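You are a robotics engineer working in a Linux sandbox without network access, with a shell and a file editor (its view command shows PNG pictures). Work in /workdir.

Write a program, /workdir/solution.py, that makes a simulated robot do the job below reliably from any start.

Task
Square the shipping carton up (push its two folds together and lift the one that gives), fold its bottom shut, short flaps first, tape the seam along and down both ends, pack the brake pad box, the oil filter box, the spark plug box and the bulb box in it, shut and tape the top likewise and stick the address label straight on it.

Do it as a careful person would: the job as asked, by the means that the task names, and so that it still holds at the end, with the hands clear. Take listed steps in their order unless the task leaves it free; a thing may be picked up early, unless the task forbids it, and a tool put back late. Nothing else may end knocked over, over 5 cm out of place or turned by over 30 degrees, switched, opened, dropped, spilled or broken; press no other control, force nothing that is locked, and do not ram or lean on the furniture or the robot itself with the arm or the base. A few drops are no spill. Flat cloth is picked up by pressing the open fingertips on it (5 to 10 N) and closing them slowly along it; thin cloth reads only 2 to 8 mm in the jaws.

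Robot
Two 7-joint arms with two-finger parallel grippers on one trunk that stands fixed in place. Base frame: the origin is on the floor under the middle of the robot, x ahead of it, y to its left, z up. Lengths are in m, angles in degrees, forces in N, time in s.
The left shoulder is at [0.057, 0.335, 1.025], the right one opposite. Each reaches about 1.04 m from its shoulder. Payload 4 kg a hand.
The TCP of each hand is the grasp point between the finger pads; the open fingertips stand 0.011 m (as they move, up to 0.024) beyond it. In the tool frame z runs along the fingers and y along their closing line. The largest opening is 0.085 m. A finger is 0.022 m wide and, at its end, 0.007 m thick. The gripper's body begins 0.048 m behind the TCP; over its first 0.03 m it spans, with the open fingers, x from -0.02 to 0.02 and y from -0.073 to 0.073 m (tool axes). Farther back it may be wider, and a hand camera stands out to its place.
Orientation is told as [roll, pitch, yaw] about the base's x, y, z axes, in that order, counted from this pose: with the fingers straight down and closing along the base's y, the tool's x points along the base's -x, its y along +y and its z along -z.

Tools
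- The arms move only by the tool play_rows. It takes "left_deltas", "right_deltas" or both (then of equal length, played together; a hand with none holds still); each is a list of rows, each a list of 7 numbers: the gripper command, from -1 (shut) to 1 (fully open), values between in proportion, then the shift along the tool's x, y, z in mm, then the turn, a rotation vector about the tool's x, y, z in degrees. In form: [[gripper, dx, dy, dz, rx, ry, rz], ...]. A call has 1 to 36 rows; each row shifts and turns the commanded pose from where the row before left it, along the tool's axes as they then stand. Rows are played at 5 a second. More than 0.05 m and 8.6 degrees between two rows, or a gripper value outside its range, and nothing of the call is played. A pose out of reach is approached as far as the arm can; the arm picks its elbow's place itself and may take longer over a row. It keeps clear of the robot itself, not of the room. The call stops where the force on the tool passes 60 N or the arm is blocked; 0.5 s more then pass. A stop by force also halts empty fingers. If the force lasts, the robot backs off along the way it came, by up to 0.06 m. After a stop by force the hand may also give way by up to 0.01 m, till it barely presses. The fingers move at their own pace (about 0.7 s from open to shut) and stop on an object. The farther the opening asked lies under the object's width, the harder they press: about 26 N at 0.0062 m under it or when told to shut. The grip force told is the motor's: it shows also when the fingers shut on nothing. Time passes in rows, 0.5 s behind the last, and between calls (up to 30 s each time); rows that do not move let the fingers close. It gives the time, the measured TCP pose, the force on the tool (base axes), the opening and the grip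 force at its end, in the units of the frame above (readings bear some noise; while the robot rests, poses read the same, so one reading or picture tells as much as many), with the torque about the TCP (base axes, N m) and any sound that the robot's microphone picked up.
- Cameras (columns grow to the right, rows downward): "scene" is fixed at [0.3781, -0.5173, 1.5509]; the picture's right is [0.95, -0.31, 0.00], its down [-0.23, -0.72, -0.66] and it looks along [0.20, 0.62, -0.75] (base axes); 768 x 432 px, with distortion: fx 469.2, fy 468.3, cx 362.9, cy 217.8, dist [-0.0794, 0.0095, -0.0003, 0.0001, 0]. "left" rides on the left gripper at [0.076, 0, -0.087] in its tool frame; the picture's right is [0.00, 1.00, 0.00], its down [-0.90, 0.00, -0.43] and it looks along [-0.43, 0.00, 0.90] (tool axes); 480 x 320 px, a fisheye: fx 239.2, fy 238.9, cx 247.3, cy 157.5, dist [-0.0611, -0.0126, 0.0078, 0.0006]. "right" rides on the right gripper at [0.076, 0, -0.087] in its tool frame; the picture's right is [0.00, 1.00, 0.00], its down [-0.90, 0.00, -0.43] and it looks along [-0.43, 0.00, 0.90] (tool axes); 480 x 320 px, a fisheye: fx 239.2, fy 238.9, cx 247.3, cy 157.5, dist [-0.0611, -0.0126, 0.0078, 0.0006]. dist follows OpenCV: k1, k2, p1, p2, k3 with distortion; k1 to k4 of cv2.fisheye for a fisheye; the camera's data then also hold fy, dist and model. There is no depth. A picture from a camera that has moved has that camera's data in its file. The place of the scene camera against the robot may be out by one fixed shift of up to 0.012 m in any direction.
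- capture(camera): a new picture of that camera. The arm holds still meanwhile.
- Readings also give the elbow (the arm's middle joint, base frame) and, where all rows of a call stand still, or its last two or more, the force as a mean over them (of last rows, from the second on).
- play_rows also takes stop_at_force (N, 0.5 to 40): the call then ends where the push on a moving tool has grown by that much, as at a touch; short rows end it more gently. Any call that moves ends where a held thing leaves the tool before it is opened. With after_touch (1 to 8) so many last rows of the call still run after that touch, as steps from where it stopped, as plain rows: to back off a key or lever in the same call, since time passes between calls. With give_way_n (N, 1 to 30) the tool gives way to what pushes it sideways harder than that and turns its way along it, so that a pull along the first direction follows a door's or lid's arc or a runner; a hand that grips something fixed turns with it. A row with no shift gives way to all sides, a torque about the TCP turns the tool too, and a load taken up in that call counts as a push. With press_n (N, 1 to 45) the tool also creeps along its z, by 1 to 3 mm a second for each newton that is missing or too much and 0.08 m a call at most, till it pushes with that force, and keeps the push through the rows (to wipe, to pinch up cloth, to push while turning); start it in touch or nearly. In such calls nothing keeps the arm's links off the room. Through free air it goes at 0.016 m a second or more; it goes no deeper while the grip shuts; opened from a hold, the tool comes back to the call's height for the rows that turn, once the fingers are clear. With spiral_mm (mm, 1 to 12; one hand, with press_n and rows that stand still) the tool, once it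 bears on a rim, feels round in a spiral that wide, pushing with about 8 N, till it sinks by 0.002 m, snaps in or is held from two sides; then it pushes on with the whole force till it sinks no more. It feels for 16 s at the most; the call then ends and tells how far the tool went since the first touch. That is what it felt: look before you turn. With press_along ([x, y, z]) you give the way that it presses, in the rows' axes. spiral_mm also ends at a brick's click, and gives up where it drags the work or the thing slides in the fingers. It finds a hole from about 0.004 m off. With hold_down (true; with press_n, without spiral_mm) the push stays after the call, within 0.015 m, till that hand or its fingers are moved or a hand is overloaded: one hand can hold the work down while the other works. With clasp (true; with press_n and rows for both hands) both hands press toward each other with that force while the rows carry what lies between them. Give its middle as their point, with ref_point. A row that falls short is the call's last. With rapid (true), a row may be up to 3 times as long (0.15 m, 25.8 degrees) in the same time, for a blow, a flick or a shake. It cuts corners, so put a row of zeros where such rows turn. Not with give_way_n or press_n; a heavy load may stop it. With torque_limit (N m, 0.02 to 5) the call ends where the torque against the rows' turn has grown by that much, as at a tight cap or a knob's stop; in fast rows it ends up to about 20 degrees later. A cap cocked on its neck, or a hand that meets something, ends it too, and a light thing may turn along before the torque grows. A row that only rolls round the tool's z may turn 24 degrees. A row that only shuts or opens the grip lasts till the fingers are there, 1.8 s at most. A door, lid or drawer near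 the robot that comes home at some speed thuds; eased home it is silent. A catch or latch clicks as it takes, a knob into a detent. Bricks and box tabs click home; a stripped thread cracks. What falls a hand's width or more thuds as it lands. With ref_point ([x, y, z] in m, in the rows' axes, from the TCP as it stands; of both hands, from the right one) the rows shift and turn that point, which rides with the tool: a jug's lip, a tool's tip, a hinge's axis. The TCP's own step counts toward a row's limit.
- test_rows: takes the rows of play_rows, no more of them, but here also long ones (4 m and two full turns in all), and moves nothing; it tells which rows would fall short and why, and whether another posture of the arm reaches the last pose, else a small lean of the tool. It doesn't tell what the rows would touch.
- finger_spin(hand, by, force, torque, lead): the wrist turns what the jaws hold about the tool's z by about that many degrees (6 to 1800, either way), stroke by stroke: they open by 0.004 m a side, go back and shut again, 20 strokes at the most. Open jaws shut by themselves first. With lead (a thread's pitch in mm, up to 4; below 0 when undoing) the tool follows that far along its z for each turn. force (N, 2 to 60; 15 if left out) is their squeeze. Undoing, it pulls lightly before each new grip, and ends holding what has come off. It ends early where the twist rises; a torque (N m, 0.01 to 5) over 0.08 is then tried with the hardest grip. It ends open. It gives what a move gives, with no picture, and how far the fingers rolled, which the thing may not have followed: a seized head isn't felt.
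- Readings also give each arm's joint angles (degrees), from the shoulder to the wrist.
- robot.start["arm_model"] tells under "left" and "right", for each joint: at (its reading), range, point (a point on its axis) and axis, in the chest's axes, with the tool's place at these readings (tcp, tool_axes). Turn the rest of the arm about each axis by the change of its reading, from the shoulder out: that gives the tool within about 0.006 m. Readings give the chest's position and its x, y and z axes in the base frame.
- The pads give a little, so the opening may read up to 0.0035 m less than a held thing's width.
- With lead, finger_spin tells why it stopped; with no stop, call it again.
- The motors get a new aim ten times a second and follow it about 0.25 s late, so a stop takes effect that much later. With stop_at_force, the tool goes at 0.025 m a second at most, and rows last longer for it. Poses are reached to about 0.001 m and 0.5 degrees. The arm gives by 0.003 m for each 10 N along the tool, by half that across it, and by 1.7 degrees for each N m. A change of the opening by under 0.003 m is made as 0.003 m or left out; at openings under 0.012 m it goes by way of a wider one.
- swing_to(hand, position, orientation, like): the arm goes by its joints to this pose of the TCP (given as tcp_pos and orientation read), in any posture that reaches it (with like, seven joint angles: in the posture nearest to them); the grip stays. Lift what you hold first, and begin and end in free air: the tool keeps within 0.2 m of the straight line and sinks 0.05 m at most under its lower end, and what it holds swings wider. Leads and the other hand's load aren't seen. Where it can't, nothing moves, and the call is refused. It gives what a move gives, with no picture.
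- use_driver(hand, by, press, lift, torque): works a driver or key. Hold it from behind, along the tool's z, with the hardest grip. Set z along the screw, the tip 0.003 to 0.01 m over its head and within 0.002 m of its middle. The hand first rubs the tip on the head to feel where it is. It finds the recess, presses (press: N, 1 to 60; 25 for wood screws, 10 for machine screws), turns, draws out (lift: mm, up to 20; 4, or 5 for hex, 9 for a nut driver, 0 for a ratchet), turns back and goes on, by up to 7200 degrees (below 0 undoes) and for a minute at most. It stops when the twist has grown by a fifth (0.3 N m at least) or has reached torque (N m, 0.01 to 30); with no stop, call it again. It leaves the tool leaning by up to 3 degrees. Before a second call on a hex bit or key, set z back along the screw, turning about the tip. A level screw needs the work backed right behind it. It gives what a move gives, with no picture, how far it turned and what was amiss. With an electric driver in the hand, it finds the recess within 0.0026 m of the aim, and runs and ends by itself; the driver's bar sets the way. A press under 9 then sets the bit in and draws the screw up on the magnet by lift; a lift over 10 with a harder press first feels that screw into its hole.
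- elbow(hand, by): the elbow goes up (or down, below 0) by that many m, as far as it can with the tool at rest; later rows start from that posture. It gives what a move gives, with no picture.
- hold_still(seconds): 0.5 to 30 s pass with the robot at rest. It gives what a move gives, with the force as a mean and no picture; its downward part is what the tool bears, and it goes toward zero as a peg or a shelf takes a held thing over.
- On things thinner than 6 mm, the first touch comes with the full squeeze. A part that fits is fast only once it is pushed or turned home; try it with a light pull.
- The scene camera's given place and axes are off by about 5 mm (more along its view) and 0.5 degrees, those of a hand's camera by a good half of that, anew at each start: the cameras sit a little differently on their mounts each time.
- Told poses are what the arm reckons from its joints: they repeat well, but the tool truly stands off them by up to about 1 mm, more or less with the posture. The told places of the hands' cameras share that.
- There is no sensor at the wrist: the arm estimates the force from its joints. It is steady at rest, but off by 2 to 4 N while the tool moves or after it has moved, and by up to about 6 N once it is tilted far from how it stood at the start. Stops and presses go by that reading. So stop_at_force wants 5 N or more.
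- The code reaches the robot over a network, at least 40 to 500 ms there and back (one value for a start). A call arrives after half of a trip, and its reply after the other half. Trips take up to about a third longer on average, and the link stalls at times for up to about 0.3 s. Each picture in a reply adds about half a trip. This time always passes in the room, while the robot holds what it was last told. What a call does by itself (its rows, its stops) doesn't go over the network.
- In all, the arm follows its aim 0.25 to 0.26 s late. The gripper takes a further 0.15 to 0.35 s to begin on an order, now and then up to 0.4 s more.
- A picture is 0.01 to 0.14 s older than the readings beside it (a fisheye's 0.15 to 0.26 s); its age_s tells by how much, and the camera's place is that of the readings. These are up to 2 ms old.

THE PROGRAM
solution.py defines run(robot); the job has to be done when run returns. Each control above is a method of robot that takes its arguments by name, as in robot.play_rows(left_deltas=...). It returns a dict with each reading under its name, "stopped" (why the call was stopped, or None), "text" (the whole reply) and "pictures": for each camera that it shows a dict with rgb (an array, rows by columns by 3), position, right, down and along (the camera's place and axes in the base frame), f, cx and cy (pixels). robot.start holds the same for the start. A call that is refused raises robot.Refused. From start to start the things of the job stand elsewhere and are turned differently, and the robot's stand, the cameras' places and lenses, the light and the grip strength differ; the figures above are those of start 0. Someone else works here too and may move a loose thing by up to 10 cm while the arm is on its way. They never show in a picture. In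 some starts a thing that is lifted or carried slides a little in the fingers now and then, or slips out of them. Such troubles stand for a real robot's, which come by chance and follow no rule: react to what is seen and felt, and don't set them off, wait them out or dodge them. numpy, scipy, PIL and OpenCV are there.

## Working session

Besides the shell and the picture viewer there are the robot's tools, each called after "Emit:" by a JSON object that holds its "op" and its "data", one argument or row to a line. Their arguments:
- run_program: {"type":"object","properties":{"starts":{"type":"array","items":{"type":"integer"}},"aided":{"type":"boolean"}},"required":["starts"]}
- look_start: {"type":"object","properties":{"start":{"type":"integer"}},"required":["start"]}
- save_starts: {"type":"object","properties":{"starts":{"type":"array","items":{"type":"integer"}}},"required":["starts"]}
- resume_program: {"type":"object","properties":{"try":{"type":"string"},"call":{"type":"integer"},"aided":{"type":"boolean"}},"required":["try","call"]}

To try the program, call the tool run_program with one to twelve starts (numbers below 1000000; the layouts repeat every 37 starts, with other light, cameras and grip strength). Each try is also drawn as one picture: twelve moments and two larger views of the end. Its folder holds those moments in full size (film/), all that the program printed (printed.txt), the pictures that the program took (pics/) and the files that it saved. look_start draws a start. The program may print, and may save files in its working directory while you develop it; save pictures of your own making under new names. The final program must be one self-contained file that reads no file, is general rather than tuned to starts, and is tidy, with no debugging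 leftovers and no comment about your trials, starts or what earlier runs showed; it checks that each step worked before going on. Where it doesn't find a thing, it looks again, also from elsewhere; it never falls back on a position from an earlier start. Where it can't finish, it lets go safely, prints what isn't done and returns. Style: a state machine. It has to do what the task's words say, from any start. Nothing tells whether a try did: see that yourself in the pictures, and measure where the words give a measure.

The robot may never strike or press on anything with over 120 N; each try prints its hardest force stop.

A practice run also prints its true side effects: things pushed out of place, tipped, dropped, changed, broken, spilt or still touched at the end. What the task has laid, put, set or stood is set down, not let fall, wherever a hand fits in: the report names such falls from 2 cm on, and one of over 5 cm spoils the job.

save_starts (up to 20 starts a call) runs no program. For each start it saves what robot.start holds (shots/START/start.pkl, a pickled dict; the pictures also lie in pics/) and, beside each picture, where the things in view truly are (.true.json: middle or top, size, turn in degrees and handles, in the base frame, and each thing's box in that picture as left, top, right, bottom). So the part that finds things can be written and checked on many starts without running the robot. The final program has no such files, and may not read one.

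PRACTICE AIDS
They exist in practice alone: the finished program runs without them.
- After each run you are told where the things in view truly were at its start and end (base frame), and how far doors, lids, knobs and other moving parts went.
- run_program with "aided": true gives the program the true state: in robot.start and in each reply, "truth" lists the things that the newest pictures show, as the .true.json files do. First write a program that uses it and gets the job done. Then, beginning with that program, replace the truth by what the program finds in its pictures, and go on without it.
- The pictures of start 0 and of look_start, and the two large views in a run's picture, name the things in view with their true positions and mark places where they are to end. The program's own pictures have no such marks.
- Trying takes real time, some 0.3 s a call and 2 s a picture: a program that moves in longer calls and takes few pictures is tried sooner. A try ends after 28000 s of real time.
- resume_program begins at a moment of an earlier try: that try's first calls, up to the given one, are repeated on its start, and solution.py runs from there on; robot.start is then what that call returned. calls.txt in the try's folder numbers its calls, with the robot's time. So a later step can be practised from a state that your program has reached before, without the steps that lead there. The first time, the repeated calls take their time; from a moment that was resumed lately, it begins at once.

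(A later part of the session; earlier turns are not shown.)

View /workdir/v/c082a.png

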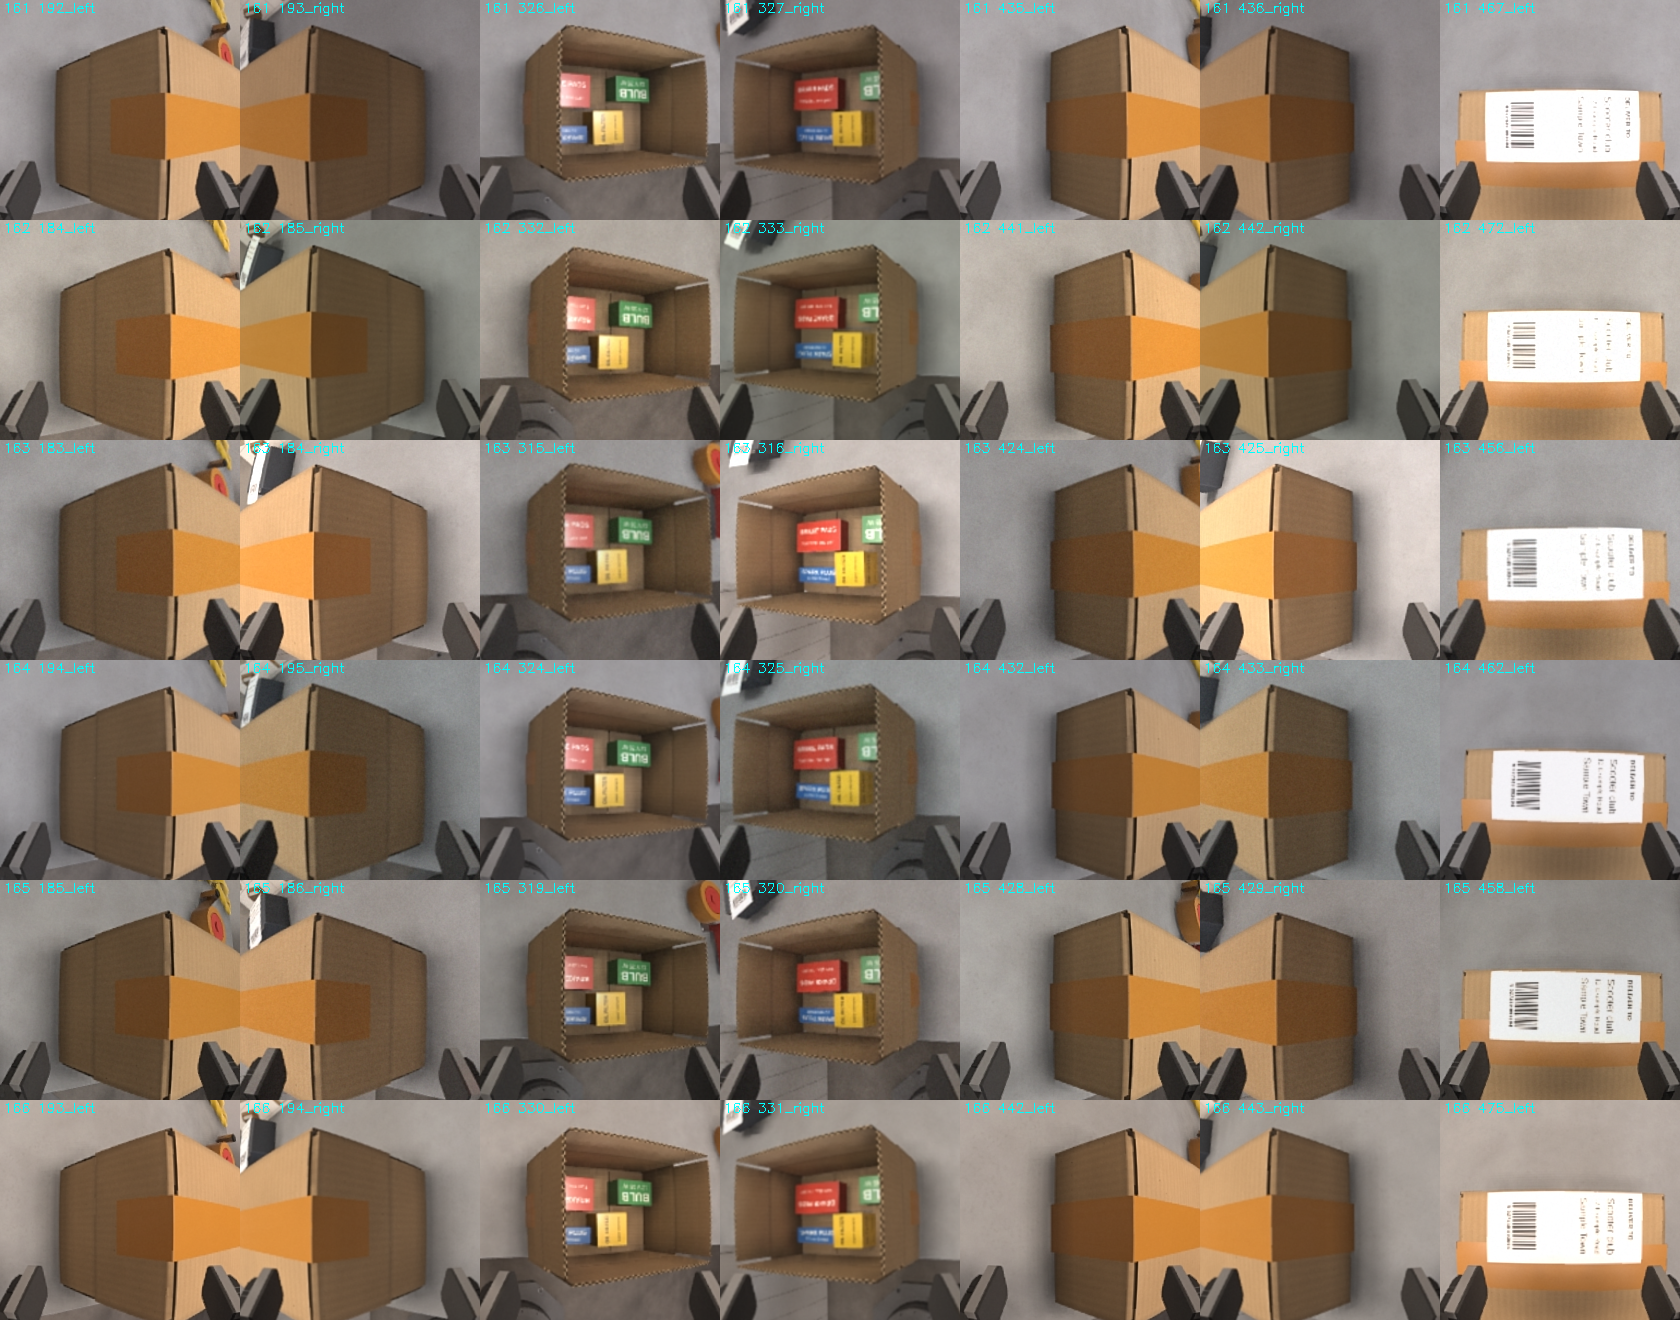

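View /workdir/v/c082b.png

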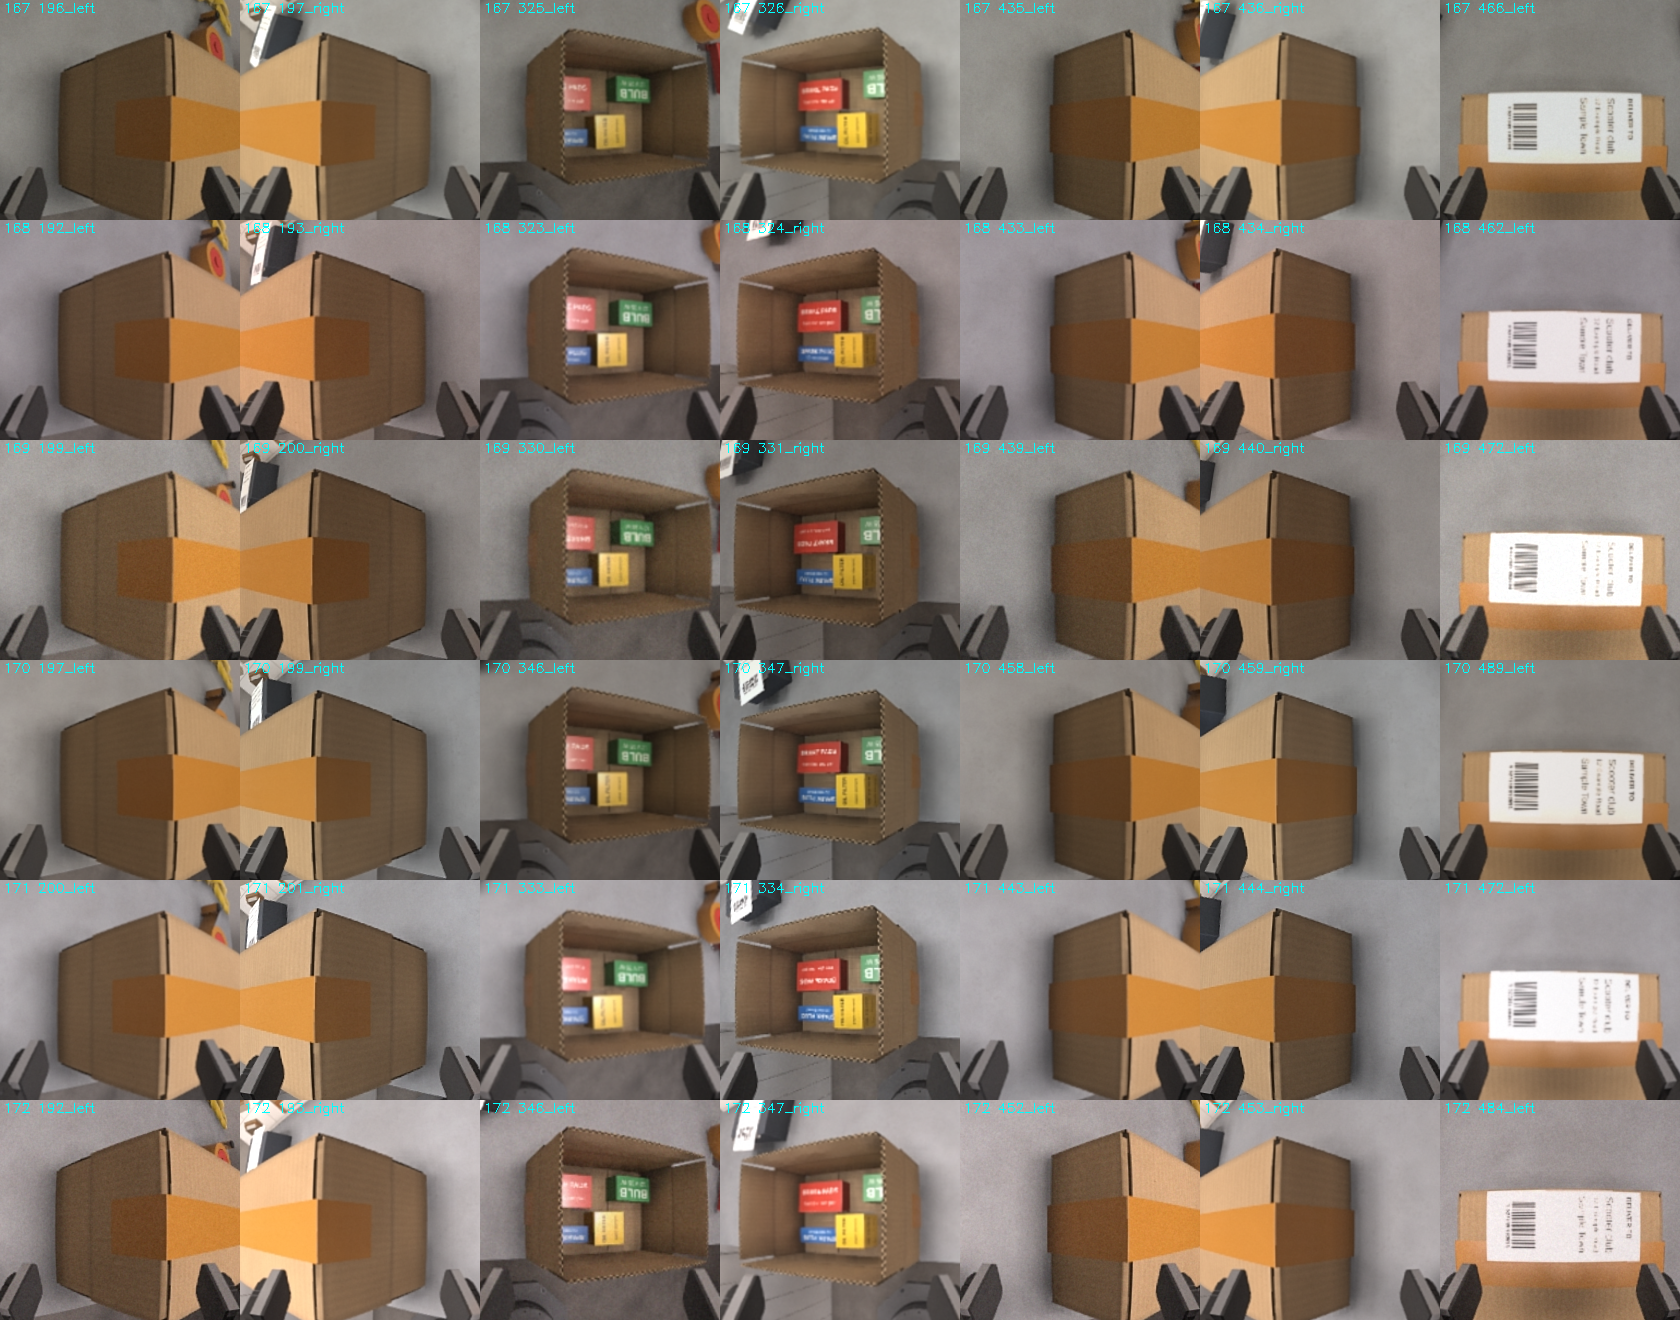

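Emit:
{"op": "run_program", "data": {
  "starts": [173,174,175,176,177,178,179,180,181,182,183,184]
}}

```text
start 173: the program ran to its end; ended at 917 s after 413 calls; force stops 0; side effects: none; picture: runs/083_start173/film.png
truly, at the start (base frame, m): brake pad box middle [0.499, 0.214, 0.755], turned -57.0 degrees; shipping carton inside top [0.523, 0.038, 0.818], turned -100.0 degrees; oil filter box middle [0.503, 0.337, 0.764], turned -108.0 degrees; spark plug box middle [0.619, 0.211, 0.753], turned -95.0 degrees; bulb box middle [0.591, 0.326, 0.759], turned -81.0 degrees; address label middle [0.754, 0.231, 0.815], turned -115.0 degrees; shipping carton back wall middle [0.537, -0.117, 0.751], turned to 178.0 degrees (shut 90.0, open 0.0); shipping carton right wall middle [0.531, -0.152, 0.744], turned to 2.0 degrees (shut 90.0, open 0.0); shipping carton back bottom flap middle [0.452, -0.101, 0.751], turned to 0.0 degrees (shut 90.0, open 0.0); shipping carton back top flap middle [0.622, -0.133, 0.751], turned to 0.0 degrees (shut 90.0, open 0.0); shipping carton right bottom flap middle [0.45, -0.136, 0.744], turned to -0.0 degrees (shut 90.0, open 0.0); shipping carton right top flap middle [0.612, -0.166, 0.744], turned to -0.0 degrees (shut 90.0, open 0.0); shipping carton front bottom flap middle [0.479, 0.046, 0.742], turned to 0.0 degrees (shut 90.0, open 0.0); shipping carton front top flap middle [0.649, 0.015, 0.742], turned to 0.0 degrees (shut 90.0, open 0.0); shipping carton left wall middle [0.571, 0.065, 0.748], turned to 2.0 degrees (shut 90.0, open 0.0); shipping carton left bottom flap middle [0.49, 0.08, 0.748], turned to 0.0 degrees (shut 90.0, open 0.0)
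truly, at the end (base frame, m): shipping carton middle [0.621, -0.107, 0.79], turned -91.0 degrees; address label middle [0.583, -0.108, 0.84], turned 179.0 degrees; shipping carton front top flap middle [0.582, -0.107, 0.838], turned to 90.3 degrees (shut 90.0, open 0.0); shipping carton back top flap middle [0.505, -0.106, 0.838], turned to 90.2 degrees (shut 90.0, open 0.0); shipping carton right top flap middle [0.543, -0.18, 0.834], turned to 90.0 degrees (shut 90.0, open 0.0); shipping carton left top flap middle [0.544, -0.033, 0.834], turned to 90.0 degrees (shut 90.0, open 0.0); shipping carton back wall middle [0.467, -0.106, 0.79], turned to 90.2 degrees (shut 90.0, open 0.0); shipping carton right wall middle [0.543, -0.218, 0.79], turned to 89.8 degrees (shut 90.0, open 0.0); red tape gun middle [0.706, -0.442, 0.769], turned 26.0 degrees; label feeder middle [0.744, 0.234, 0.777], turned -115.0 degrees; green work shorts middle [0.951, -0.116, 0.77], its own corners (two of the hem, then the upper outer ends) [[0.902, -0.107, 0.741], [0.906, -0.218, 0.741], [1.024, -0.239, 0.744], [1.048, -0.098, 0.743]], the middle of its top edge [0.974, -0.196, 0.741], 19% lying open
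truly, parts that move: shipping carton back wall turns from 90 (shut) to 0 (open) degrees: 178 at the start, 46.5 to 178 on the way, 90.2 at the end; shipping carton right wall turns from 90 (shut) to 0 (open) degrees: 2 at the start, 2 to 133.5 on the way, 89.8 at the end; shipping carton back bottom flap turns from 90 (shut) to 0 (open) degrees: 0 at the start, 0 to 90.3 on the way, 90 at the end; shipping carton back top flap turns from 90 (shut) to 0 (open) degrees: 0 at the start, -1.3 to 90.3 on the way, 90.2 at the end; shipping carton right bottom flap turns from 90 (shut) to 0 (open) degrees: -0 at the start, -0 to 95.6 on the way, 89.7 at the end; shipping carton right top flap turns from 90 (shut) to 0 (open) degrees: -0 at the start, -0 to 97.2 on the way, 90 at the end; shipping carton front bottom flap turns from 90 (shut) to 0 (open) degrees: 0 at the start, 0 to 90.3 on the way, 90 at the end; shipping carton front top flap turns from 90 (shut) to 0 (open) degrees: 0 at the start, 0 to 90.5 on the way, 90.3 at the end

start 174: the program ran to its end; ended at 916 s after 428 calls; force stops 0; side effects: none; picture: runs/083_start174/film.png
truly, at the start (base frame, m): shipping carton middle [0.561, -0.007, 0.742], turned -96.0 degrees; brake pad box middle [0.505, 0.242, 0.755], turned 26.0 degrees; shipping carton inside top [0.519, -0.003, 0.818], turned -96.0 degrees; oil filter box middle [0.514, 0.347, 0.764], turned -128.0 degrees; spark plug box middle [0.609, 0.184, 0.753], turned -67.0 degrees; bulb box middle [0.61, 0.342, 0.759], turned -102.0 degrees; address label middle [0.739, 0.279, 0.815], turned -93.0 degrees; shipping carton back bottom flap middle [0.46, -0.148, 0.751], turned to 0.0 degrees (shut 90.0, open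 0.0); shipping carton front bottom flap middle [0.475, 0.001, 0.742], turned to 0.0 degrees (shut 90.0, open 0.0); shipping carton left bottom flap middle [0.482, 0.036, 0.748], turned to 0.0 degrees (shut 90.0, open 0.0); shipping carton back wall middle [0.546, -0.157, 0.751], turned to 178.0 degrees (shut 90.0, open 0.0); shipping carton right bottom flap middle [0.46, -0.183, 0.744], turned to -0.0 degrees (shut 90.0, open 0.0); shipping carton left wall middle [0.564, 0.028, 0.748], turned to 2.0 degrees (shut 90.0, open 0.0); shipping carton right wall middle [0.542, -0.192, 0.744], turned to 2.0 degrees (shut 90.0, open 0.0); shipping carton back top flap middle [0.632, -0.165, 0.751], turned to 0.0 degrees (shut 90.0, open 0.0); label feeder middle [0.742, 0.279, 0.777], turned -93.0 degrees
truly, at the end (base frame, m): shipping carton middle [0.621, -0.094, 0.79], turned -91.0 degrees; address label middle [0.585, -0.096, 0.84], turned 179.0 degrees; shipping carton front top flap middle [0.582, -0.094, 0.838], turned to 90.3 degrees (shut 90.0, open 0.0); shipping carton back top flap middle [0.505, -0.093, 0.838], turned to 90.2 degrees (shut 90.0, open 0.0); shipping carton right top flap middle [0.543, -0.167, 0.834], turned to 90.0 degrees (shut 90.0, open 0.0); shipping carton left top flap middle [0.545, -0.02, 0.834], turned to 90.0 degrees (shut 90.0, open 0.0); shipping carton back wall middle [0.467, -0.092, 0.79], turned to 90.2 degrees (shut 90.0, open 0.0); shipping carton right wall middle [0.542, -0.205, 0.79], turned to 89.8 degrees (shut 90.0, open 0.0); red tape gun middle [0.651, -0.401, 0.769], turned 21.0 degrees; green work shorts middle [0.951, -0.115, 0.77], its own corners (two of the hem, then the upper outer ends) [[0.902, -0.106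, 0.741], [0.906, -0.218, 0.741], [1.024, -0.239, 0.744], [1.048, -0.098, 0.743]], the middle of its top edge [0.974, -0.196, 0.741], 19% lying open
truly, parts that move: shipping carton back bottom flap turns from 90 (shut) to 0 (open) degrees: 0 at the start, 0 to 90.3 on the way, 90 at the end; shipping carton front bottom flap turns from 90 (shut) to 0 (open) degrees: 0 at the start, 0 to 90.3 on the way, 90 at the end; shipping carton left bottom flap turns from 90 (shut) to 0 (open) degrees: 0 at the start, 0 to 104.7 on the way, 89.7 at the end; shipping carton back wall turns from 90 (shut) to 0 (open) degrees: 178 at the start, 47.5 to 178 on the way, 90.2 at the end; shipping carton right bottom flap turns from 90 (shut) to 0 (open) degrees: -0 at the start, -0 to 95.1 on the way, 89.7 at the end; shipping carton left wall turns from 90 (shut) to 0 (open) degrees: 2 at the start, 2 to 132.5 on the way, 89.8 at the end; shipping carton right wall turns from 90 (shut) to 0 (open) degrees: 2 at the start, 2 to 132.5 on the way, 89.8 at the end; shipping carton back top flap turns from 90 (shut) to 0 (open) degrees: 0 at the start, -1.5 to 90.3 on the way, 90.2 at the end

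start 175: the program ran to its end; ended at 1006 s after 440 calls; force stops 0; side effects: none; picture: runs/083_start175/film.png
truly, at the start (base frame, m): shipping carton middle [0.615, 0.01, 0.742], turned -90.0 degrees; brake pad box middle [0.503, 0.173, 0.755], turned -166.0 degrees; shipping carton inside top [0.572, 0.01, 0.818], turned -90.0 degrees; oil filter box middle [0.507, 0.302, 0.764], turned -110.0 degrees; spark plug box middle [0.626, 0.233, 0.753], turned -80.0 degrees; bulb box middle [0.611, 0.362, 0.759], turned -93.0 degrees; address label middle [0.753, 0.24, 0.815], turned -104.0 degrees; shipping carton back bottom flap middle [0.528, -0.14, 0.751], turned to 0.0 degrees (shut 90.0, open 0.0); shipping carton right bottom flap middle [0.532, -0.175, 0.744], turned to -0.0 degrees (shut 90.0, open 0.0); shipping carton back wall middle [0.614, -0.14, 0.751], turned to 178.0 degrees (shut 90.0, open 0.0); shipping carton front bottom flap middle [0.528, 0.01, 0.742], turned to 0.0 degrees (shut 90.0, open 0.0); shipping carton left bottom flap middle [0.532, 0.045, 0.748], turned to 0.0 degrees (shut 90.0, open 0.0); shipping carton right wall middle [0.614, -0.175, 0.744], turned to 2.0 degrees (shut 90.0, open 0.0); label feeder middle [0.756, 0.239, 0.777], turned -104.0 degrees; shipping carton left wall middle [0.615, 0.045, 0.748], turned to 2.0 degrees (shut 90.0, open 0.0); shipping carton back top flap middle [0.701, -0.14, 0.751], turned to 0.0 degrees (shut 90.0, open 0.0)
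truly, at the end (base frame, m): shipping carton middle [0.621, -0.127, 0.79], turned -91.0 degrees; address label middle [0.585, -0.128, 0.84], turned 180.0 degrees; shipping carton front top flap middle [0.583, -0.126, 0.838], turned to 90.3 degrees (shut 90.0, open 0.0); shipping carton back top flap middle [0.506, -0.126, 0.838], turned to 90.2 degrees (shut 90.0, open 0.0); shipping carton right top flap middle [0.543, -0.2, 0.834], turned to 90.0 degrees (shut 90.0, open 0.0); shipping carton left top flap middle [0.545, -0.052, 0.834], turned to 90.0 degrees (shut 90.0, open 0.0); shipping carton back wall middle [0.467, -0.125, 0.79], turned to 90.1 degrees (shut 90.0, open 0.0); shipping carton right wall middle [0.543, -0.238, 0.79], turned to 89.9 degrees (shut 90.0, open 0.0); red tape gun middle [0.654, -0.446, 0.769], turned -10.0 degrees; green work shorts middle [0.951, -0.116, 0.77], its own corners (two of the hem, then the upper outer ends) [[0.902, -0.107, 0.741], [0.906, -0.218, 0.741], [1.024, -0.239, 0.744], [1.048, -0.098, 0.743]], the middle of its top edge [0.974, -0.196, 0.741], 19% lying open
truly, parts that move: shipping carton back bottom flap turns from 90 (shut) to 0 (open) degrees: 0 at the start, 0 to 90.3 on the way, 90 at the end; shipping carton right bottom flap turns from 90 (shut) to 0 (open) degrees: -0 at the start, -0 to 93.7 on the way, 89.7 at the end; shipping carton back wall turns from 90 (shut) to 0 (open) degrees: 178 at the start, 47.5 to 178 on the way, 90.1 at the end; shipping carton front bottom flap turns from 90 (shut) to 0 (open) degrees: 0 at the start, 0 to 90.3 on the way, 90 at the end; shipping carton left bottom flap turns from 90 (shut) to 0 (open) degrees: 0 at the start, 0 to 104.7 on the way, 89.7 at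 the end; shipping carton right wall turns from 90 (shut) to 0 (open) degrees: 2 at the start, 2 to 132.5 on the way, 89.9 at the end; shipping carton left wall turns from 90 (shut) to 0 (open) degrees: 2 at the start, 2 to 132.5 on the way, 89.9 at the end; shipping carton back top flap turns from 90 (shut) to 0 (open) degrees: 0 at the start, -1.3 to 90.3 on the way, 90.2 at the end

start 176: the program ran to its end; ended at 901 s after 418 calls; force stops 0; side effects: none; picture: runs/083_start176/film.png
truly, at the start (base frame, m): brake pad box middle [0.509, 0.227, 0.755], turned 32.0 degrees; shipping carton inside top [0.542, 0.047, 0.818], turned -99.0 degrees; oil filter box middle [0.511, 0.351, 0.764], turned -87.0 degrees; spark plug box middle [0.621, 0.249, 0.753], turned 178.0 degrees; bulb box middle [0.604, 0.378, 0.759], turned -73.0 degrees; address label middle [0.771, 0.236, 0.815], turned -75.0 degrees; shipping carton back bottom flap middle [0.475, -0.094, 0.751], turned to 0.0 degrees (shut 90.0, open 0.0); shipping carton right bottom flap middle [0.473, -0.129, 0.744], turned to -0.0 degrees (shut 90.0, open 0.0); shipping carton front bottom flap middle [0.498, 0.054, 0.742], turned to 0.0 degrees (shut 90.0, open 0.0); shipping carton left bottom flap middle [0.508, 0.088, 0.748], turned to 0.0 degrees (shut 90.0, open 0.0); shipping carton back wall middle [0.56, -0.107, 0.751], turned to 178.0 degrees (shut 90.0, open 0.0); shipping carton right wall middle [0.555, -0.142, 0.744], turned to 2.0 degrees (shut 90.0, open 0.0); shipping carton left wall middle [0.589, 0.076, 0.748], turned to 2.0 degrees (shut 90.0, open 0.0); shipping carton back top flap middle [0.645, -0.121, 0.751], turned to 0.0 degrees (shut 90.0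, open 0.0); shipping carton front top flap middle [0.669, 0.027, 0.742], turned to 0.0 degrees (shut 90.0, open 0.0); shipping carton left top flap middle [0.67, 0.063, 0.748], turned to 0.0 degrees (shut 90.0, open 0.0)
truly, at the end (base frame, m): shipping carton middle [0.616, -0.063, 0.79], turned -90.0 degrees; address label middle [0.58, -0.064, 0.84], turned 180.0 degrees; shipping carton front top flap middle [0.578, -0.062, 0.838], turned to 90.3 degrees (shut 90.0, open 0.0); shipping carton back top flap middle [0.5, -0.062, 0.838], turned to 90.2 degrees (shut 90.0, open 0.0); shipping carton left top flap middle [0.54, 0.011, 0.834], turned to 90.0 degrees (shut 90.0, open 0.0); shipping carton right top flap middle [0.539, -0.136, 0.834], turned to 90.0 degrees (shut 90.0, open 0.0); shipping carton back wall middle [0.462, -0.062, 0.79], turned to 90.2 degrees (shut 90.0, open 0.0); shipping carton right wall middle [0.538, -0.174, 0.79], turned to 89.8 degrees (shut 90.0, open 0.0); red tape gun middle [0.722, -0.338, 0.769], turned -14.0 degrees; label feeder middle [0.761, 0.233, 0.777], turned -76.0 degrees
truly, parts that move: shipping carton back bottom flap turns from 90 (shut) to 0 (open) degrees: 0 at the start, 0 to 90.3 on the way, 90 at the end; shipping carton right bottom flap turns from 90 (shut) to 0 (open) degrees: -0 at the start, -0 to 96.3 on the way, 89.7 at the end; shipping carton front bottom flap turns from 90 (shut) to 0 (open) degrees: 0 at the start, 0 to 90.3 on the way, 90 at the end; shipping carton left bottom flap turns from 90 (shut) to 0 (open) degrees: 0 at the start, 0 to 104.9 on the way, 89.7 at the end; shipping carton back wall turns from 90 (shut) to 0 (open) degrees: 178 at the start, 46.6 to 178 on the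 way, 90.2 at the end; shipping carton right wall turns from 90 (shut) to 0 (open) degrees: 2 at the start, 2 to 133.4 on the way, 89.8 at the end; shipping carton left wall turns from 90 (shut) to 0 (open) degrees: 2 at the start, 2 to 133.4 on the way, 89.8 at the end; shipping carton back top flap turns from 90 (shut) to 0 (open) degrees: 0 at the start, -1.5 to 90.3 on the way, 90.2 at the end

start 177: the program ran to its end; ended at 1016 s after 423 calls; force stops 0; side effects: none; picture: runs/083_start177/film.png
truly, at the start (base frame, m): shipping carton middle [0.615, 0.01, 0.742], turned -90.0 degrees; brake pad box middle [0.482, 0.182, 0.755], turned 145.0 degrees; shipping carton inside top [0.572, 0.01, 0.818], turned -90.0 degrees; oil filter box middle [0.51, 0.315, 0.764], turned -113.0 degrees; spark plug box middle [0.594, 0.219, 0.753], turned -141.0 degrees; bulb box middle [0.601, 0.337, 0.759], turned -75.0 degrees; address label middle [0.771, 0.219, 0.815], turned -115.0 degrees; shipping carton back bottom flap middle [0.528, -0.14, 0.751], turned to 0.0 degrees (shut 90.0, open 0.0); shipping carton front bottom flap middle [0.528, 0.01, 0.742], turned to 0.0 degrees (shut 90.0, open 0.0); shipping carton right bottom flap middle [0.532, -0.175, 0.744], turned to -0.0 degrees (shut 90.0, open 0.0); shipping carton left bottom flap middle [0.532, 0.045, 0.748], turned to 0.0 degrees (shut 90.0, open 0.0); shipping carton back wall middle [0.614, -0.14, 0.751], turned to 178.0 degrees (shut 90.0, open 0.0); shipping carton right wall middle [0.614, -0.175, 0.744], turned to 2.0 degrees (shut 90.0, open 0.0); shipping carton left wall middle [0.615, 0.045, 0.748], turned to 2.0 degrees (shut 90.0, open 0.0); shipping carton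 back top flap middle [0.701, -0.14, 0.751], turned to 0.0 degrees (shut 90.0, open 0.0); label feeder middle [0.774, 0.217, 0.777], turned -115.0 degrees
truly, at the end (base frame, m): shipping carton middle [0.619, -0.077, 0.79], turned -90.0 degrees; address label middle [0.583, -0.081, 0.84], turned 179.0 degrees; shipping carton front top flap middle [0.581, -0.077, 0.838], turned to 90.3 degrees (shut 90.0, open 0.0); shipping carton back top flap middle [0.504, -0.077, 0.838], turned to 90.2 degrees (shut 90.0, open 0.0); shipping carton right top flap middle [0.542, -0.151, 0.834], turned to 90.0 degrees (shut 90.0, open 0.0); shipping carton left top flap middle [0.543, -0.003, 0.834], turned to 90.0 degrees (shut 90.0, open 0.0); shipping carton back wall middle [0.466, -0.076, 0.79], turned to 90.1 degrees (shut 90.0, open 0.0); shipping carton right wall middle [0.542, -0.189, 0.79], turned to 89.9 degrees (shut 90.0, open 0.0); red tape gun middle [0.636, -0.366, 0.769], turned 27.0 degrees; label feeder middle [0.761, 0.222, 0.777], turned -116.0 degrees
truly, parts that move: shipping carton back bottom flap turns from 90 (shut) to 0 (open) degrees: 0 at the start, 0 to 90.3 on the way, 90 at the end; shipping carton front bottom flap turns from 90 (shut) to 0 (open) degrees: 0 at the start, 0 to 90.3 on the way, 90 at the end; shipping carton right bottom flap turns from 90 (shut) to 0 (open) degrees: -0 at the start, -0 to 93.7 on the way, 89.7 at the end; shipping carton left bottom flap turns from 90 (shut) to 0 (open) degrees: 0 at the start, 0 to 104.1 on the way, 89.7 at the end; shipping carton back wall turns from 90 (shut) to 0 (open) degrees: 178 at the start, 47.2 to 178 on the way, 90.1 at the end; shipping carton right wall turns from 90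 (shut) to 0 (open) degrees: 2 at the start, 2 to 132.8 on the way, 89.9 at the end; shipping carton left wall turns from 90 (shut) to 0 (open) degrees: 2 at the start, 2 to 132.8 on the way, 89.9 at the end; shipping carton back top flap turns from 90 (shut) to 0 (open) degrees: 0 at the start, -1.5 to 90.3 on the way, 90.2 at the end

start 178: the program ran to its end; ended at 828 s after 410 calls; force stops 0; side effects: none; picture: runs/083_start178/film.png
truly, at the start (base frame, m): shipping carton middle [0.566, -0.015, 0.742], turned -96.0 degrees; brake pad box middle [0.535, 0.204, 0.755], turned 104.0 degrees; shipping carton inside top [0.524, -0.011, 0.818], turned -96.0 degrees; oil filter box middle [0.522, 0.326, 0.764], turned -78.0 degrees; spark plug box middle [0.62, 0.171, 0.753], turned -87.0 degrees; bulb box middle [0.61, 0.339, 0.759], turned -80.0 degrees; address label middle [0.759, 0.27, 0.815], turned -116.0 degrees; shipping carton back bottom flap middle [0.465, -0.156, 0.751], turned to 0.0 degrees (shut 90.0, open 0.0); shipping carton front bottom flap middle [0.48, -0.007, 0.742], turned to 0.0 degrees (shut 90.0, open 0.0); shipping carton left bottom flap middle [0.487, 0.028, 0.748], turned to 0.0 degrees (shut 90.0, open 0.0); shipping carton back wall middle [0.551, -0.164, 0.751], turned to 178.0 degrees (shut 90.0, open 0.0); shipping carton right bottom flap middle [0.465, -0.191, 0.744], turned to -0.0 degrees (shut 90.0, open 0.0); shipping carton left wall middle [0.57, 0.02, 0.748], turned to 2.0 degrees (shut 90.0, open 0.0); label feeder middle [0.762, 0.269, 0.777], turned -116.0 degrees; shipping carton right wall middle [0.547, -0.199, 0.744], turned to 2.0 degrees (shut 90.0, open 0.0); shipping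 carton back top flap middle [0.637, -0.173, 0.751], turned to 0.0 degrees (shut 90.0, open 0.0)
truly, at the end (base frame, m): shipping carton middle [0.624, -0.113, 0.79], turned -91.0 degrees; address label middle [0.587, -0.114, 0.84], turned 179.0 degrees; shipping carton front top flap middle [0.585, -0.112, 0.838], turned to 90.3 degrees (shut 90.0, open 0.0); shipping carton back top flap middle [0.508, -0.111, 0.838], turned to 90.2 degrees (shut 90.0, open 0.0); shipping carton right top flap middle [0.545, -0.185, 0.834], turned to 90.0 degrees (shut 90.0, open 0.0); shipping carton left top flap middle [0.548, -0.038, 0.834], turned to 90.0 degrees (shut 90.0, open 0.0); shipping carton back wall middle [0.47, -0.11, 0.79], turned to 90.2 degrees (shut 90.0, open 0.0); shipping carton right wall middle [0.544, -0.224, 0.79], turned to 89.8 degrees (shut 90.0, open 0.0); shipping carton left wall middle [0.549, 0.0, 0.79], turned to 89.8 degrees (shut 90.0, open 0.0); red tape gun middle [0.647, -0.411, 0.769], turned -3.0 degrees; green work shorts middle [0.951, -0.116, 0.77], its own corners (two of the hem, then the upper outer ends) [[0.902, -0.107, 0.741], [0.906, -0.218, 0.741], [1.024, -0.239, 0.744], [1.048, -0.098, 0.743]], the middle of its top edge [0.974, -0.196, 0.741], 19% lying open
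truly, parts that move: shipping carton back bottom flap turns from 90 (shut) to 0 (open) degrees: 0 at the start, 0 to 90.3 on the way, 90 at the end; shipping carton front bottom flap turns from 90 (shut) to 0 (open) degrees: 0 at the start, 0 to 90.3 on the way, 90 at the end; shipping carton left bottom flap turns from 90 (shut) to 0 (open) degrees: 0 at the start, 0 to 105 on the way, 89.7 at the end; shipping carton back wall turns from 90 (shut) to 0 (open) degrees: 178 at the start, 46.8 to 178 on the way, 90.2 at the end; shipping carton right bottom flap turns from 90 (shut) to 0 (open) degrees: -0 at the start, -0 to 97.2 on the way, 89.7 at the end; shipping carton left wall turns from 90 (shut) to 0 (open) degrees: 2 at the start, 2 to 133.2 on the way, 89.8 at the end; shipping carton right wall turns from 90 (shut) to 0 (open) degrees: 2 at the start, 2 to 133.2 on the way, 89.8 at the end; shipping carton back top flap turns from 90 (shut) to 0 (open) degrees: 0 at the start, -0.8 to 90.3 on the way, 90.2 at the end

start 179: the program ran to its end; ended at 951 s after 414 calls; force stops 0; side effects: none; picture: runs/083_start179/film.png
truly, at the start (base frame, m): brake pad box middle [0.482, 0.241, 0.755], turned -22.0 degrees; shipping carton inside top [0.572, 0.01, 0.818], turned -90.0 degrees; oil filter box middle [0.52, 0.335, 0.764], turned -102.0 degrees; spark plug box middle [0.591, 0.231, 0.753], turned -73.0 degrees; bulb box middle [0.61, 0.335, 0.759], turned -81.0 degrees; address label middle [0.762, 0.255, 0.815], turned -90.0 degrees; shipping carton back bottom flap middle [0.528, -0.14, 0.751], turned to 0.0 degrees (shut 90.0, open 0.0); shipping carton right bottom flap middle [0.532, -0.175, 0.744], turned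 to -0.0 degrees (shut 90.0, open 0.0); shipping carton front bottom flap middle [0.528, 0.01, 0.742], turned to 0.0 degrees (shut 90.0, open 0.0); shipping carton back wall middle [0.614, -0.14, 0.751], turned to 178.0 degrees (shut 90.0, open 0.0); shipping carton left bottom flap middle [0.532, 0.045, 0.748], turned to 0.0 degrees (shut 90.0, open 0.0); shipping carton right wall middle [0.614, -0.175, 0.744], turned to 2.0 degrees (shut 90.0, open 0.0); shipping carton left wall middle [0.615, 0.045, 0.748], turned to 2.0 degrees (shut 90.0, open 0.0); label feeder middle [0.765, 0.255, 0.777], turned -90.0 degrees; shipping carton back top flap middle [0.701, -0.14, 0.751], turned to 0.0 degrees (shut 90.0, open 0.0); shipping carton right top flap middle [0.697, -0.175, 0.744], turned to -0.0 degrees (shut 90.0, open 0.0)
truly, at the end (base frame, m): shipping carton middle [0.617, -0.074, 0.79], turned -90.0 degrees; address label middle [0.582, -0.076, 0.84], turned 180.0 degrees; shipping carton front top flap middle [0.579, -0.074, 0.838], turned to 90.3 degrees (shut 90.0, open 0.0); shipping carton back top flap middle [0.502, -0.073, 0.838], turned to 90.2 degrees (shut 90.0, open 0.0); shipping carton right top flap middle [0.54, -0.147, 0.834], turned to 90.0 degrees (shut 90.0, open 0.0); shipping carton left top flap middle [0.541, 0.0, 0.834], turned to 90.0 degrees (shut 90.0, open 0.0); shipping carton back wall middle [0.464, -0.073, 0.79], turned to 90.0 degrees (shut 90.0, open 0.0); shipping carton right wall middle [0.54, -0.185, 0.79], turned to 90.0 degrees (shut 90.0, open 0.0); red tape gun middle [0.644, -0.396, 0.769], turned 1.0 degrees; label feeder middle [0.751, 0.255, 0.777], turned -90.0 degrees
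truly, parts that move: shipping carton back bottom flap turns from 90 (shut) to 0 (open) degrees: 0 at the start, 0 to 90.3 on the way, 90 at the end; shipping carton right bottom flap turns from 90 (shut) to 0 (open) degrees: -0 at the start, -0 to 97.3 on the way, 89.7 at the end; shipping carton front bottom flap turns from 90 (shut) to 0 (open) degrees: 0 at the start, 0 to 90.3 on the way, 90 at the end; shipping carton back wall turns from 90 (shut) to 0 (open) degrees: 178 at the start, 46 to 178 on the way, 90 at the end; shipping carton left bottom flap turns from 90 (shut) to 0 (open) degrees: 0 at the start, 0 to 104.4 on the way, 89.7 at the end; shipping carton right wall turns from 90 (shut) to 0 (open) degrees: 2 at the start, 2 to 134 on the way, 90 at the end; shipping carton left wall turns from 90 (shut) to 0 (open) degrees: 2 at the start, 2 to 134 on the way, 90 at the end; shipping carton back top flap turns from 90 (shut) to 0 (open) degrees: 0 at the start, -1.5 to 90.3 on the way, 90.2 at the end

start 180: the program ran to its end; ended at 909 s after 415 calls; force stops 0; side effects: none; picture: runs/083_start180/film.png
truly, at the start (base frame, m): brake pad box middle [0.64, 0.22, 0.755], turned 92.0 degrees; shipping carton inside top [0.649, 0.027, 0.818], turned -100.0 degrees; oil filter box middle [0.615, 0.332, 0.764], turned -112.0 degrees; spark plug box middle [0.722, 0.204, 0.753], turned -71.0 degrees; bulb box middle [0.719, 0.377, 0.759], turned -81.0 degrees; address label middle [0.861, 0.202, 0.815], turned -108.0 degrees; shipping carton back bottom flap middle [0.58, -0.112, 0.751], turned to 0.0 degrees (shut 90.0, open 0.0); shipping carton right bottom flap middle [0.577, -0.148, 0.744], turned to -0.0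 degrees (shut 90.0, open 0.0); shipping carton back wall middle [0.665, -0.127, 0.751], turned to 178.0 degrees (shut 90.0, open 0.0); shipping carton front bottom flap middle [0.606, 0.035, 0.742], turned to 0.0 degrees (shut 90.0, open 0.0); shipping carton right wall middle [0.658, -0.162, 0.744], turned to 2.0 degrees (shut 90.0, open 0.0); shipping carton left bottom flap middle [0.616, 0.069, 0.748], turned to 0.0 degrees (shut 90.0, open 0.0); shipping carton left wall middle [0.697, 0.055, 0.748], turned to 2.0 degrees (shut 90.0, open 0.0); shipping carton back top flap middle [0.75, -0.143, 0.751], turned to 0.0 degrees (shut 90.0, open 0.0); shipping carton right top flap middle [0.74, -0.176, 0.744], turned to -0.0 degrees (shut 90.0, open 0.0); door middle [0.101, 0.522, 0.999], turned to 0.0 degrees (shut 0.0, open 100.0)
truly, at the end (base frame, m): shipping carton middle [0.72, -0.1, 0.79], turned -90.0 degrees; address label middle [0.685, -0.102, 0.84], turned -179.0 degrees; shipping carton front top flap middle [0.682, -0.1, 0.838], turned to 90.3 degrees (shut 90.0, open 0.0); shipping carton back top flap middle [0.605, -0.099, 0.838], turned to 90.2 degrees (shut 90.0, open 0.0); shipping carton right top flap middle [0.643, -0.173, 0.834], turned to 90.0 degrees (shut 90.0, open 0.0); shipping carton left top flap middle [0.643, -0.025, 0.834], turned to 90.0 degrees (shut 90.0, open 0.0); shipping carton back wall middle [0.567, -0.099, 0.79], turned to 89.8 degrees (shut 90.0, open 0.0); shipping carton right wall middle [0.643, -0.211, 0.79], turned to 90.2 degrees (shut 90.0, open 0.0); red tape gun middle [0.733, -0.393, 0.769], turned 9.0 degrees; label feeder middle [0.848, 0.205, 0.777], turned -108.0 degrees; green work shorts middle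 [1.051, -0.115, 0.77], its own corners (two of the hem, then the upper outer ends) [[1.002, -0.106, 0.741], [1.006, -0.218, 0.741], [1.124, -0.239, 0.744], [1.148, -0.098, 0.743]], the middle of its top edge [1.074, -0.196, 0.741], 19% lying open
truly, parts that move: shipping carton back bottom flap turns from 90 (shut) to 0 (open) degrees: 0 at the start, 0 to 90.3 on the way, 90 at the end; shipping carton right bottom flap turns from 90 (shut) to 0 (open) degrees: -0 at the start, -0 to 93.3 on the way, 89.7 at the end; shipping carton back wall turns from 90 (shut) to 0 (open) degrees: 178 at the start, 46.6 to 178 on the way, 89.8 at the end; shipping carton front bottom flap turns from 90 (shut) to 0 (open) degrees: 0 at the start, 0 to 90.3 on the way, 90 at the end; shipping carton right wall turns from 90 (shut) to 0 (open) degrees: 2 at the start, 2 to 133.4 on the way, 90.2 at the end; shipping carton left bottom flap turns from 90 (shut) to 0 (open) degrees: 0 at the start, 0 to 104.4 on the way, 89.7 at the end; shipping carton left wall turns from 90 (shut) to 0 (open) degrees: 2 at the start, 2 to 133.4 on the way, 90.2 at the end; shipping carton back top flap turns from 90 (shut) to 0 (open) degrees: 0 at the start, -1.5 to 90.3 on the way, 90.2 at the end

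start 181: the program ran to its end; ended at 1065 s after 431 calls; force stops 0; side effects: none; picture: runs/083_start181/film.png
truly, at the start (base frame, m): brake pad box middle [0.514, 0.267, 0.755], turned 1.0 degrees; shipping carton inside top [0.546, 0.106, 0.818], turned -102.0 degrees; oil filter box middle [0.499, 0.373, 0.764], turned -76.0 degrees; spark plug box middle [0.627, 0.279, 0.753], turned 176.0 degrees; bulb box middle [0.604, 0.383, 0.759], turned -113.0 degrees; address label middle [0.76, 0.315, 0.815], turned -72.0 degrees; shipping carton back bottom flap middle [0.472, -0.032, 0.751], turned to 0.0 degrees (shut 90.0, open 0.0); shipping carton right bottom flap middle [0.469, -0.067, 0.744], turned to -0.0 degrees (shut 90.0, open 0.0); shipping carton back wall middle [0.557, -0.049, 0.751], turned to 178.0 degrees (shut 90.0, open 0.0); shipping carton right wall middle [0.55, -0.084, 0.744], turned to 2.0 degrees (shut 90.0, open 0.0); shipping carton front bottom flap middle [0.502, 0.115, 0.742], turned to 0.0 degrees (shut 90.0, open 0.0); shipping carton left bottom flap middle [0.513, 0.149, 0.748], turned to 0.0 degrees (shut 90.0, open 0.0); shipping carton back top flap middle [0.641, -0.066, 0.751], turned to 0.0 degrees (shut 90.0, open 0.0); shipping carton right top flap middle [0.63, -0.1, 0.744], turned to -0.0 degrees (shut 90.0, open 0.0); shipping carton left wall middle [0.594, 0.132, 0.748], turned to 2.0 degrees (shut 90.0, open 0.0)
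truly, at the end (base frame, m): shipping carton middle [0.617, -0.003, 0.79], turned -91.0 degrees; address label middle [0.579, -0.006, 0.84], turned 179.0 degrees; shipping carton front top flap middle [0.579, -0.002, 0.838], turned to 90.3 degrees (shut 90.0, open 0.0); shipping carton back top flap middle [0.501, -0.002, 0.838], turned to 90.2 degrees (shut 90.0, open 0.0); shipping carton right top flap middle [0.539, -0.076, 0.834], turned to 90.0 degrees (shut 90.0, open 0.0); shipping carton left top flap middle [0.541, 0.072, 0.834], turned to 90.0 degrees (shut 90.0, open 0.0); shipping carton back wall middle [0.463, -0.001, 0.79], turned to 90.1 degrees (shut 90.0, open 0.0); shipping carton right wall middle [0.539, -0.114, 0.79], turned to 89.9 degrees (shut 90.0, open 0.0); shipping carton left wall middle [0.541, 0.11, 0.79], turned to 89.9 degrees (shut 90.0, open 0.0); red tape gun middle [0.712, -0.306, 0.769], turned 3.0 degrees; label feeder middle [0.749, 0.312, 0.777], turned -73.0 degrees
truly, parts that move: shipping carton back bottom flap turns from 90 (shut) to 0 (open) degrees: 0 at the start, 0 to 90.3 on the way, 90 at the end; shipping carton right bottom flap turns from 90 (shut) to 0 (open) degrees: -0 at the start, -0 to 94.8 on the way, 89.7 at the end; shipping carton back wall turns from 90 (shut) to 0 (open) degrees: 178 at the start, 47.2 to 178 on the way, 90.1 at the end; shipping carton right wall turns from 90 (shut) to 0 (open) degrees: 2 at the start, 2 to 132.9 on the way, 89.9 at the end; shipping carton front bottom flap turns from 90 (shut) to 0 (open) degrees: 0 at the start, 0 to 90.3 on the way, 90 at the end; shipping carton left bottom flap turns from 90 (shut) to 0 (open) degrees: 0 at the start, 0 to 104.7 on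 the way, 89.7 at the end; shipping carton back top flap turns from 90 (shut) to 0 (open) degrees: 0 at the start, -1.5 to 90.3 on the way, 90.2 at the end; shipping carton right top flap turns from 90 (shut) to 0 (open) degrees: -0 at the start, -0 to 94.3 on the way, 90 at the end

start 182: the program ran to its end; ended at 1230 s after 582 calls; force stops 0; side effects: none; picture: runs/083_start182/film.png
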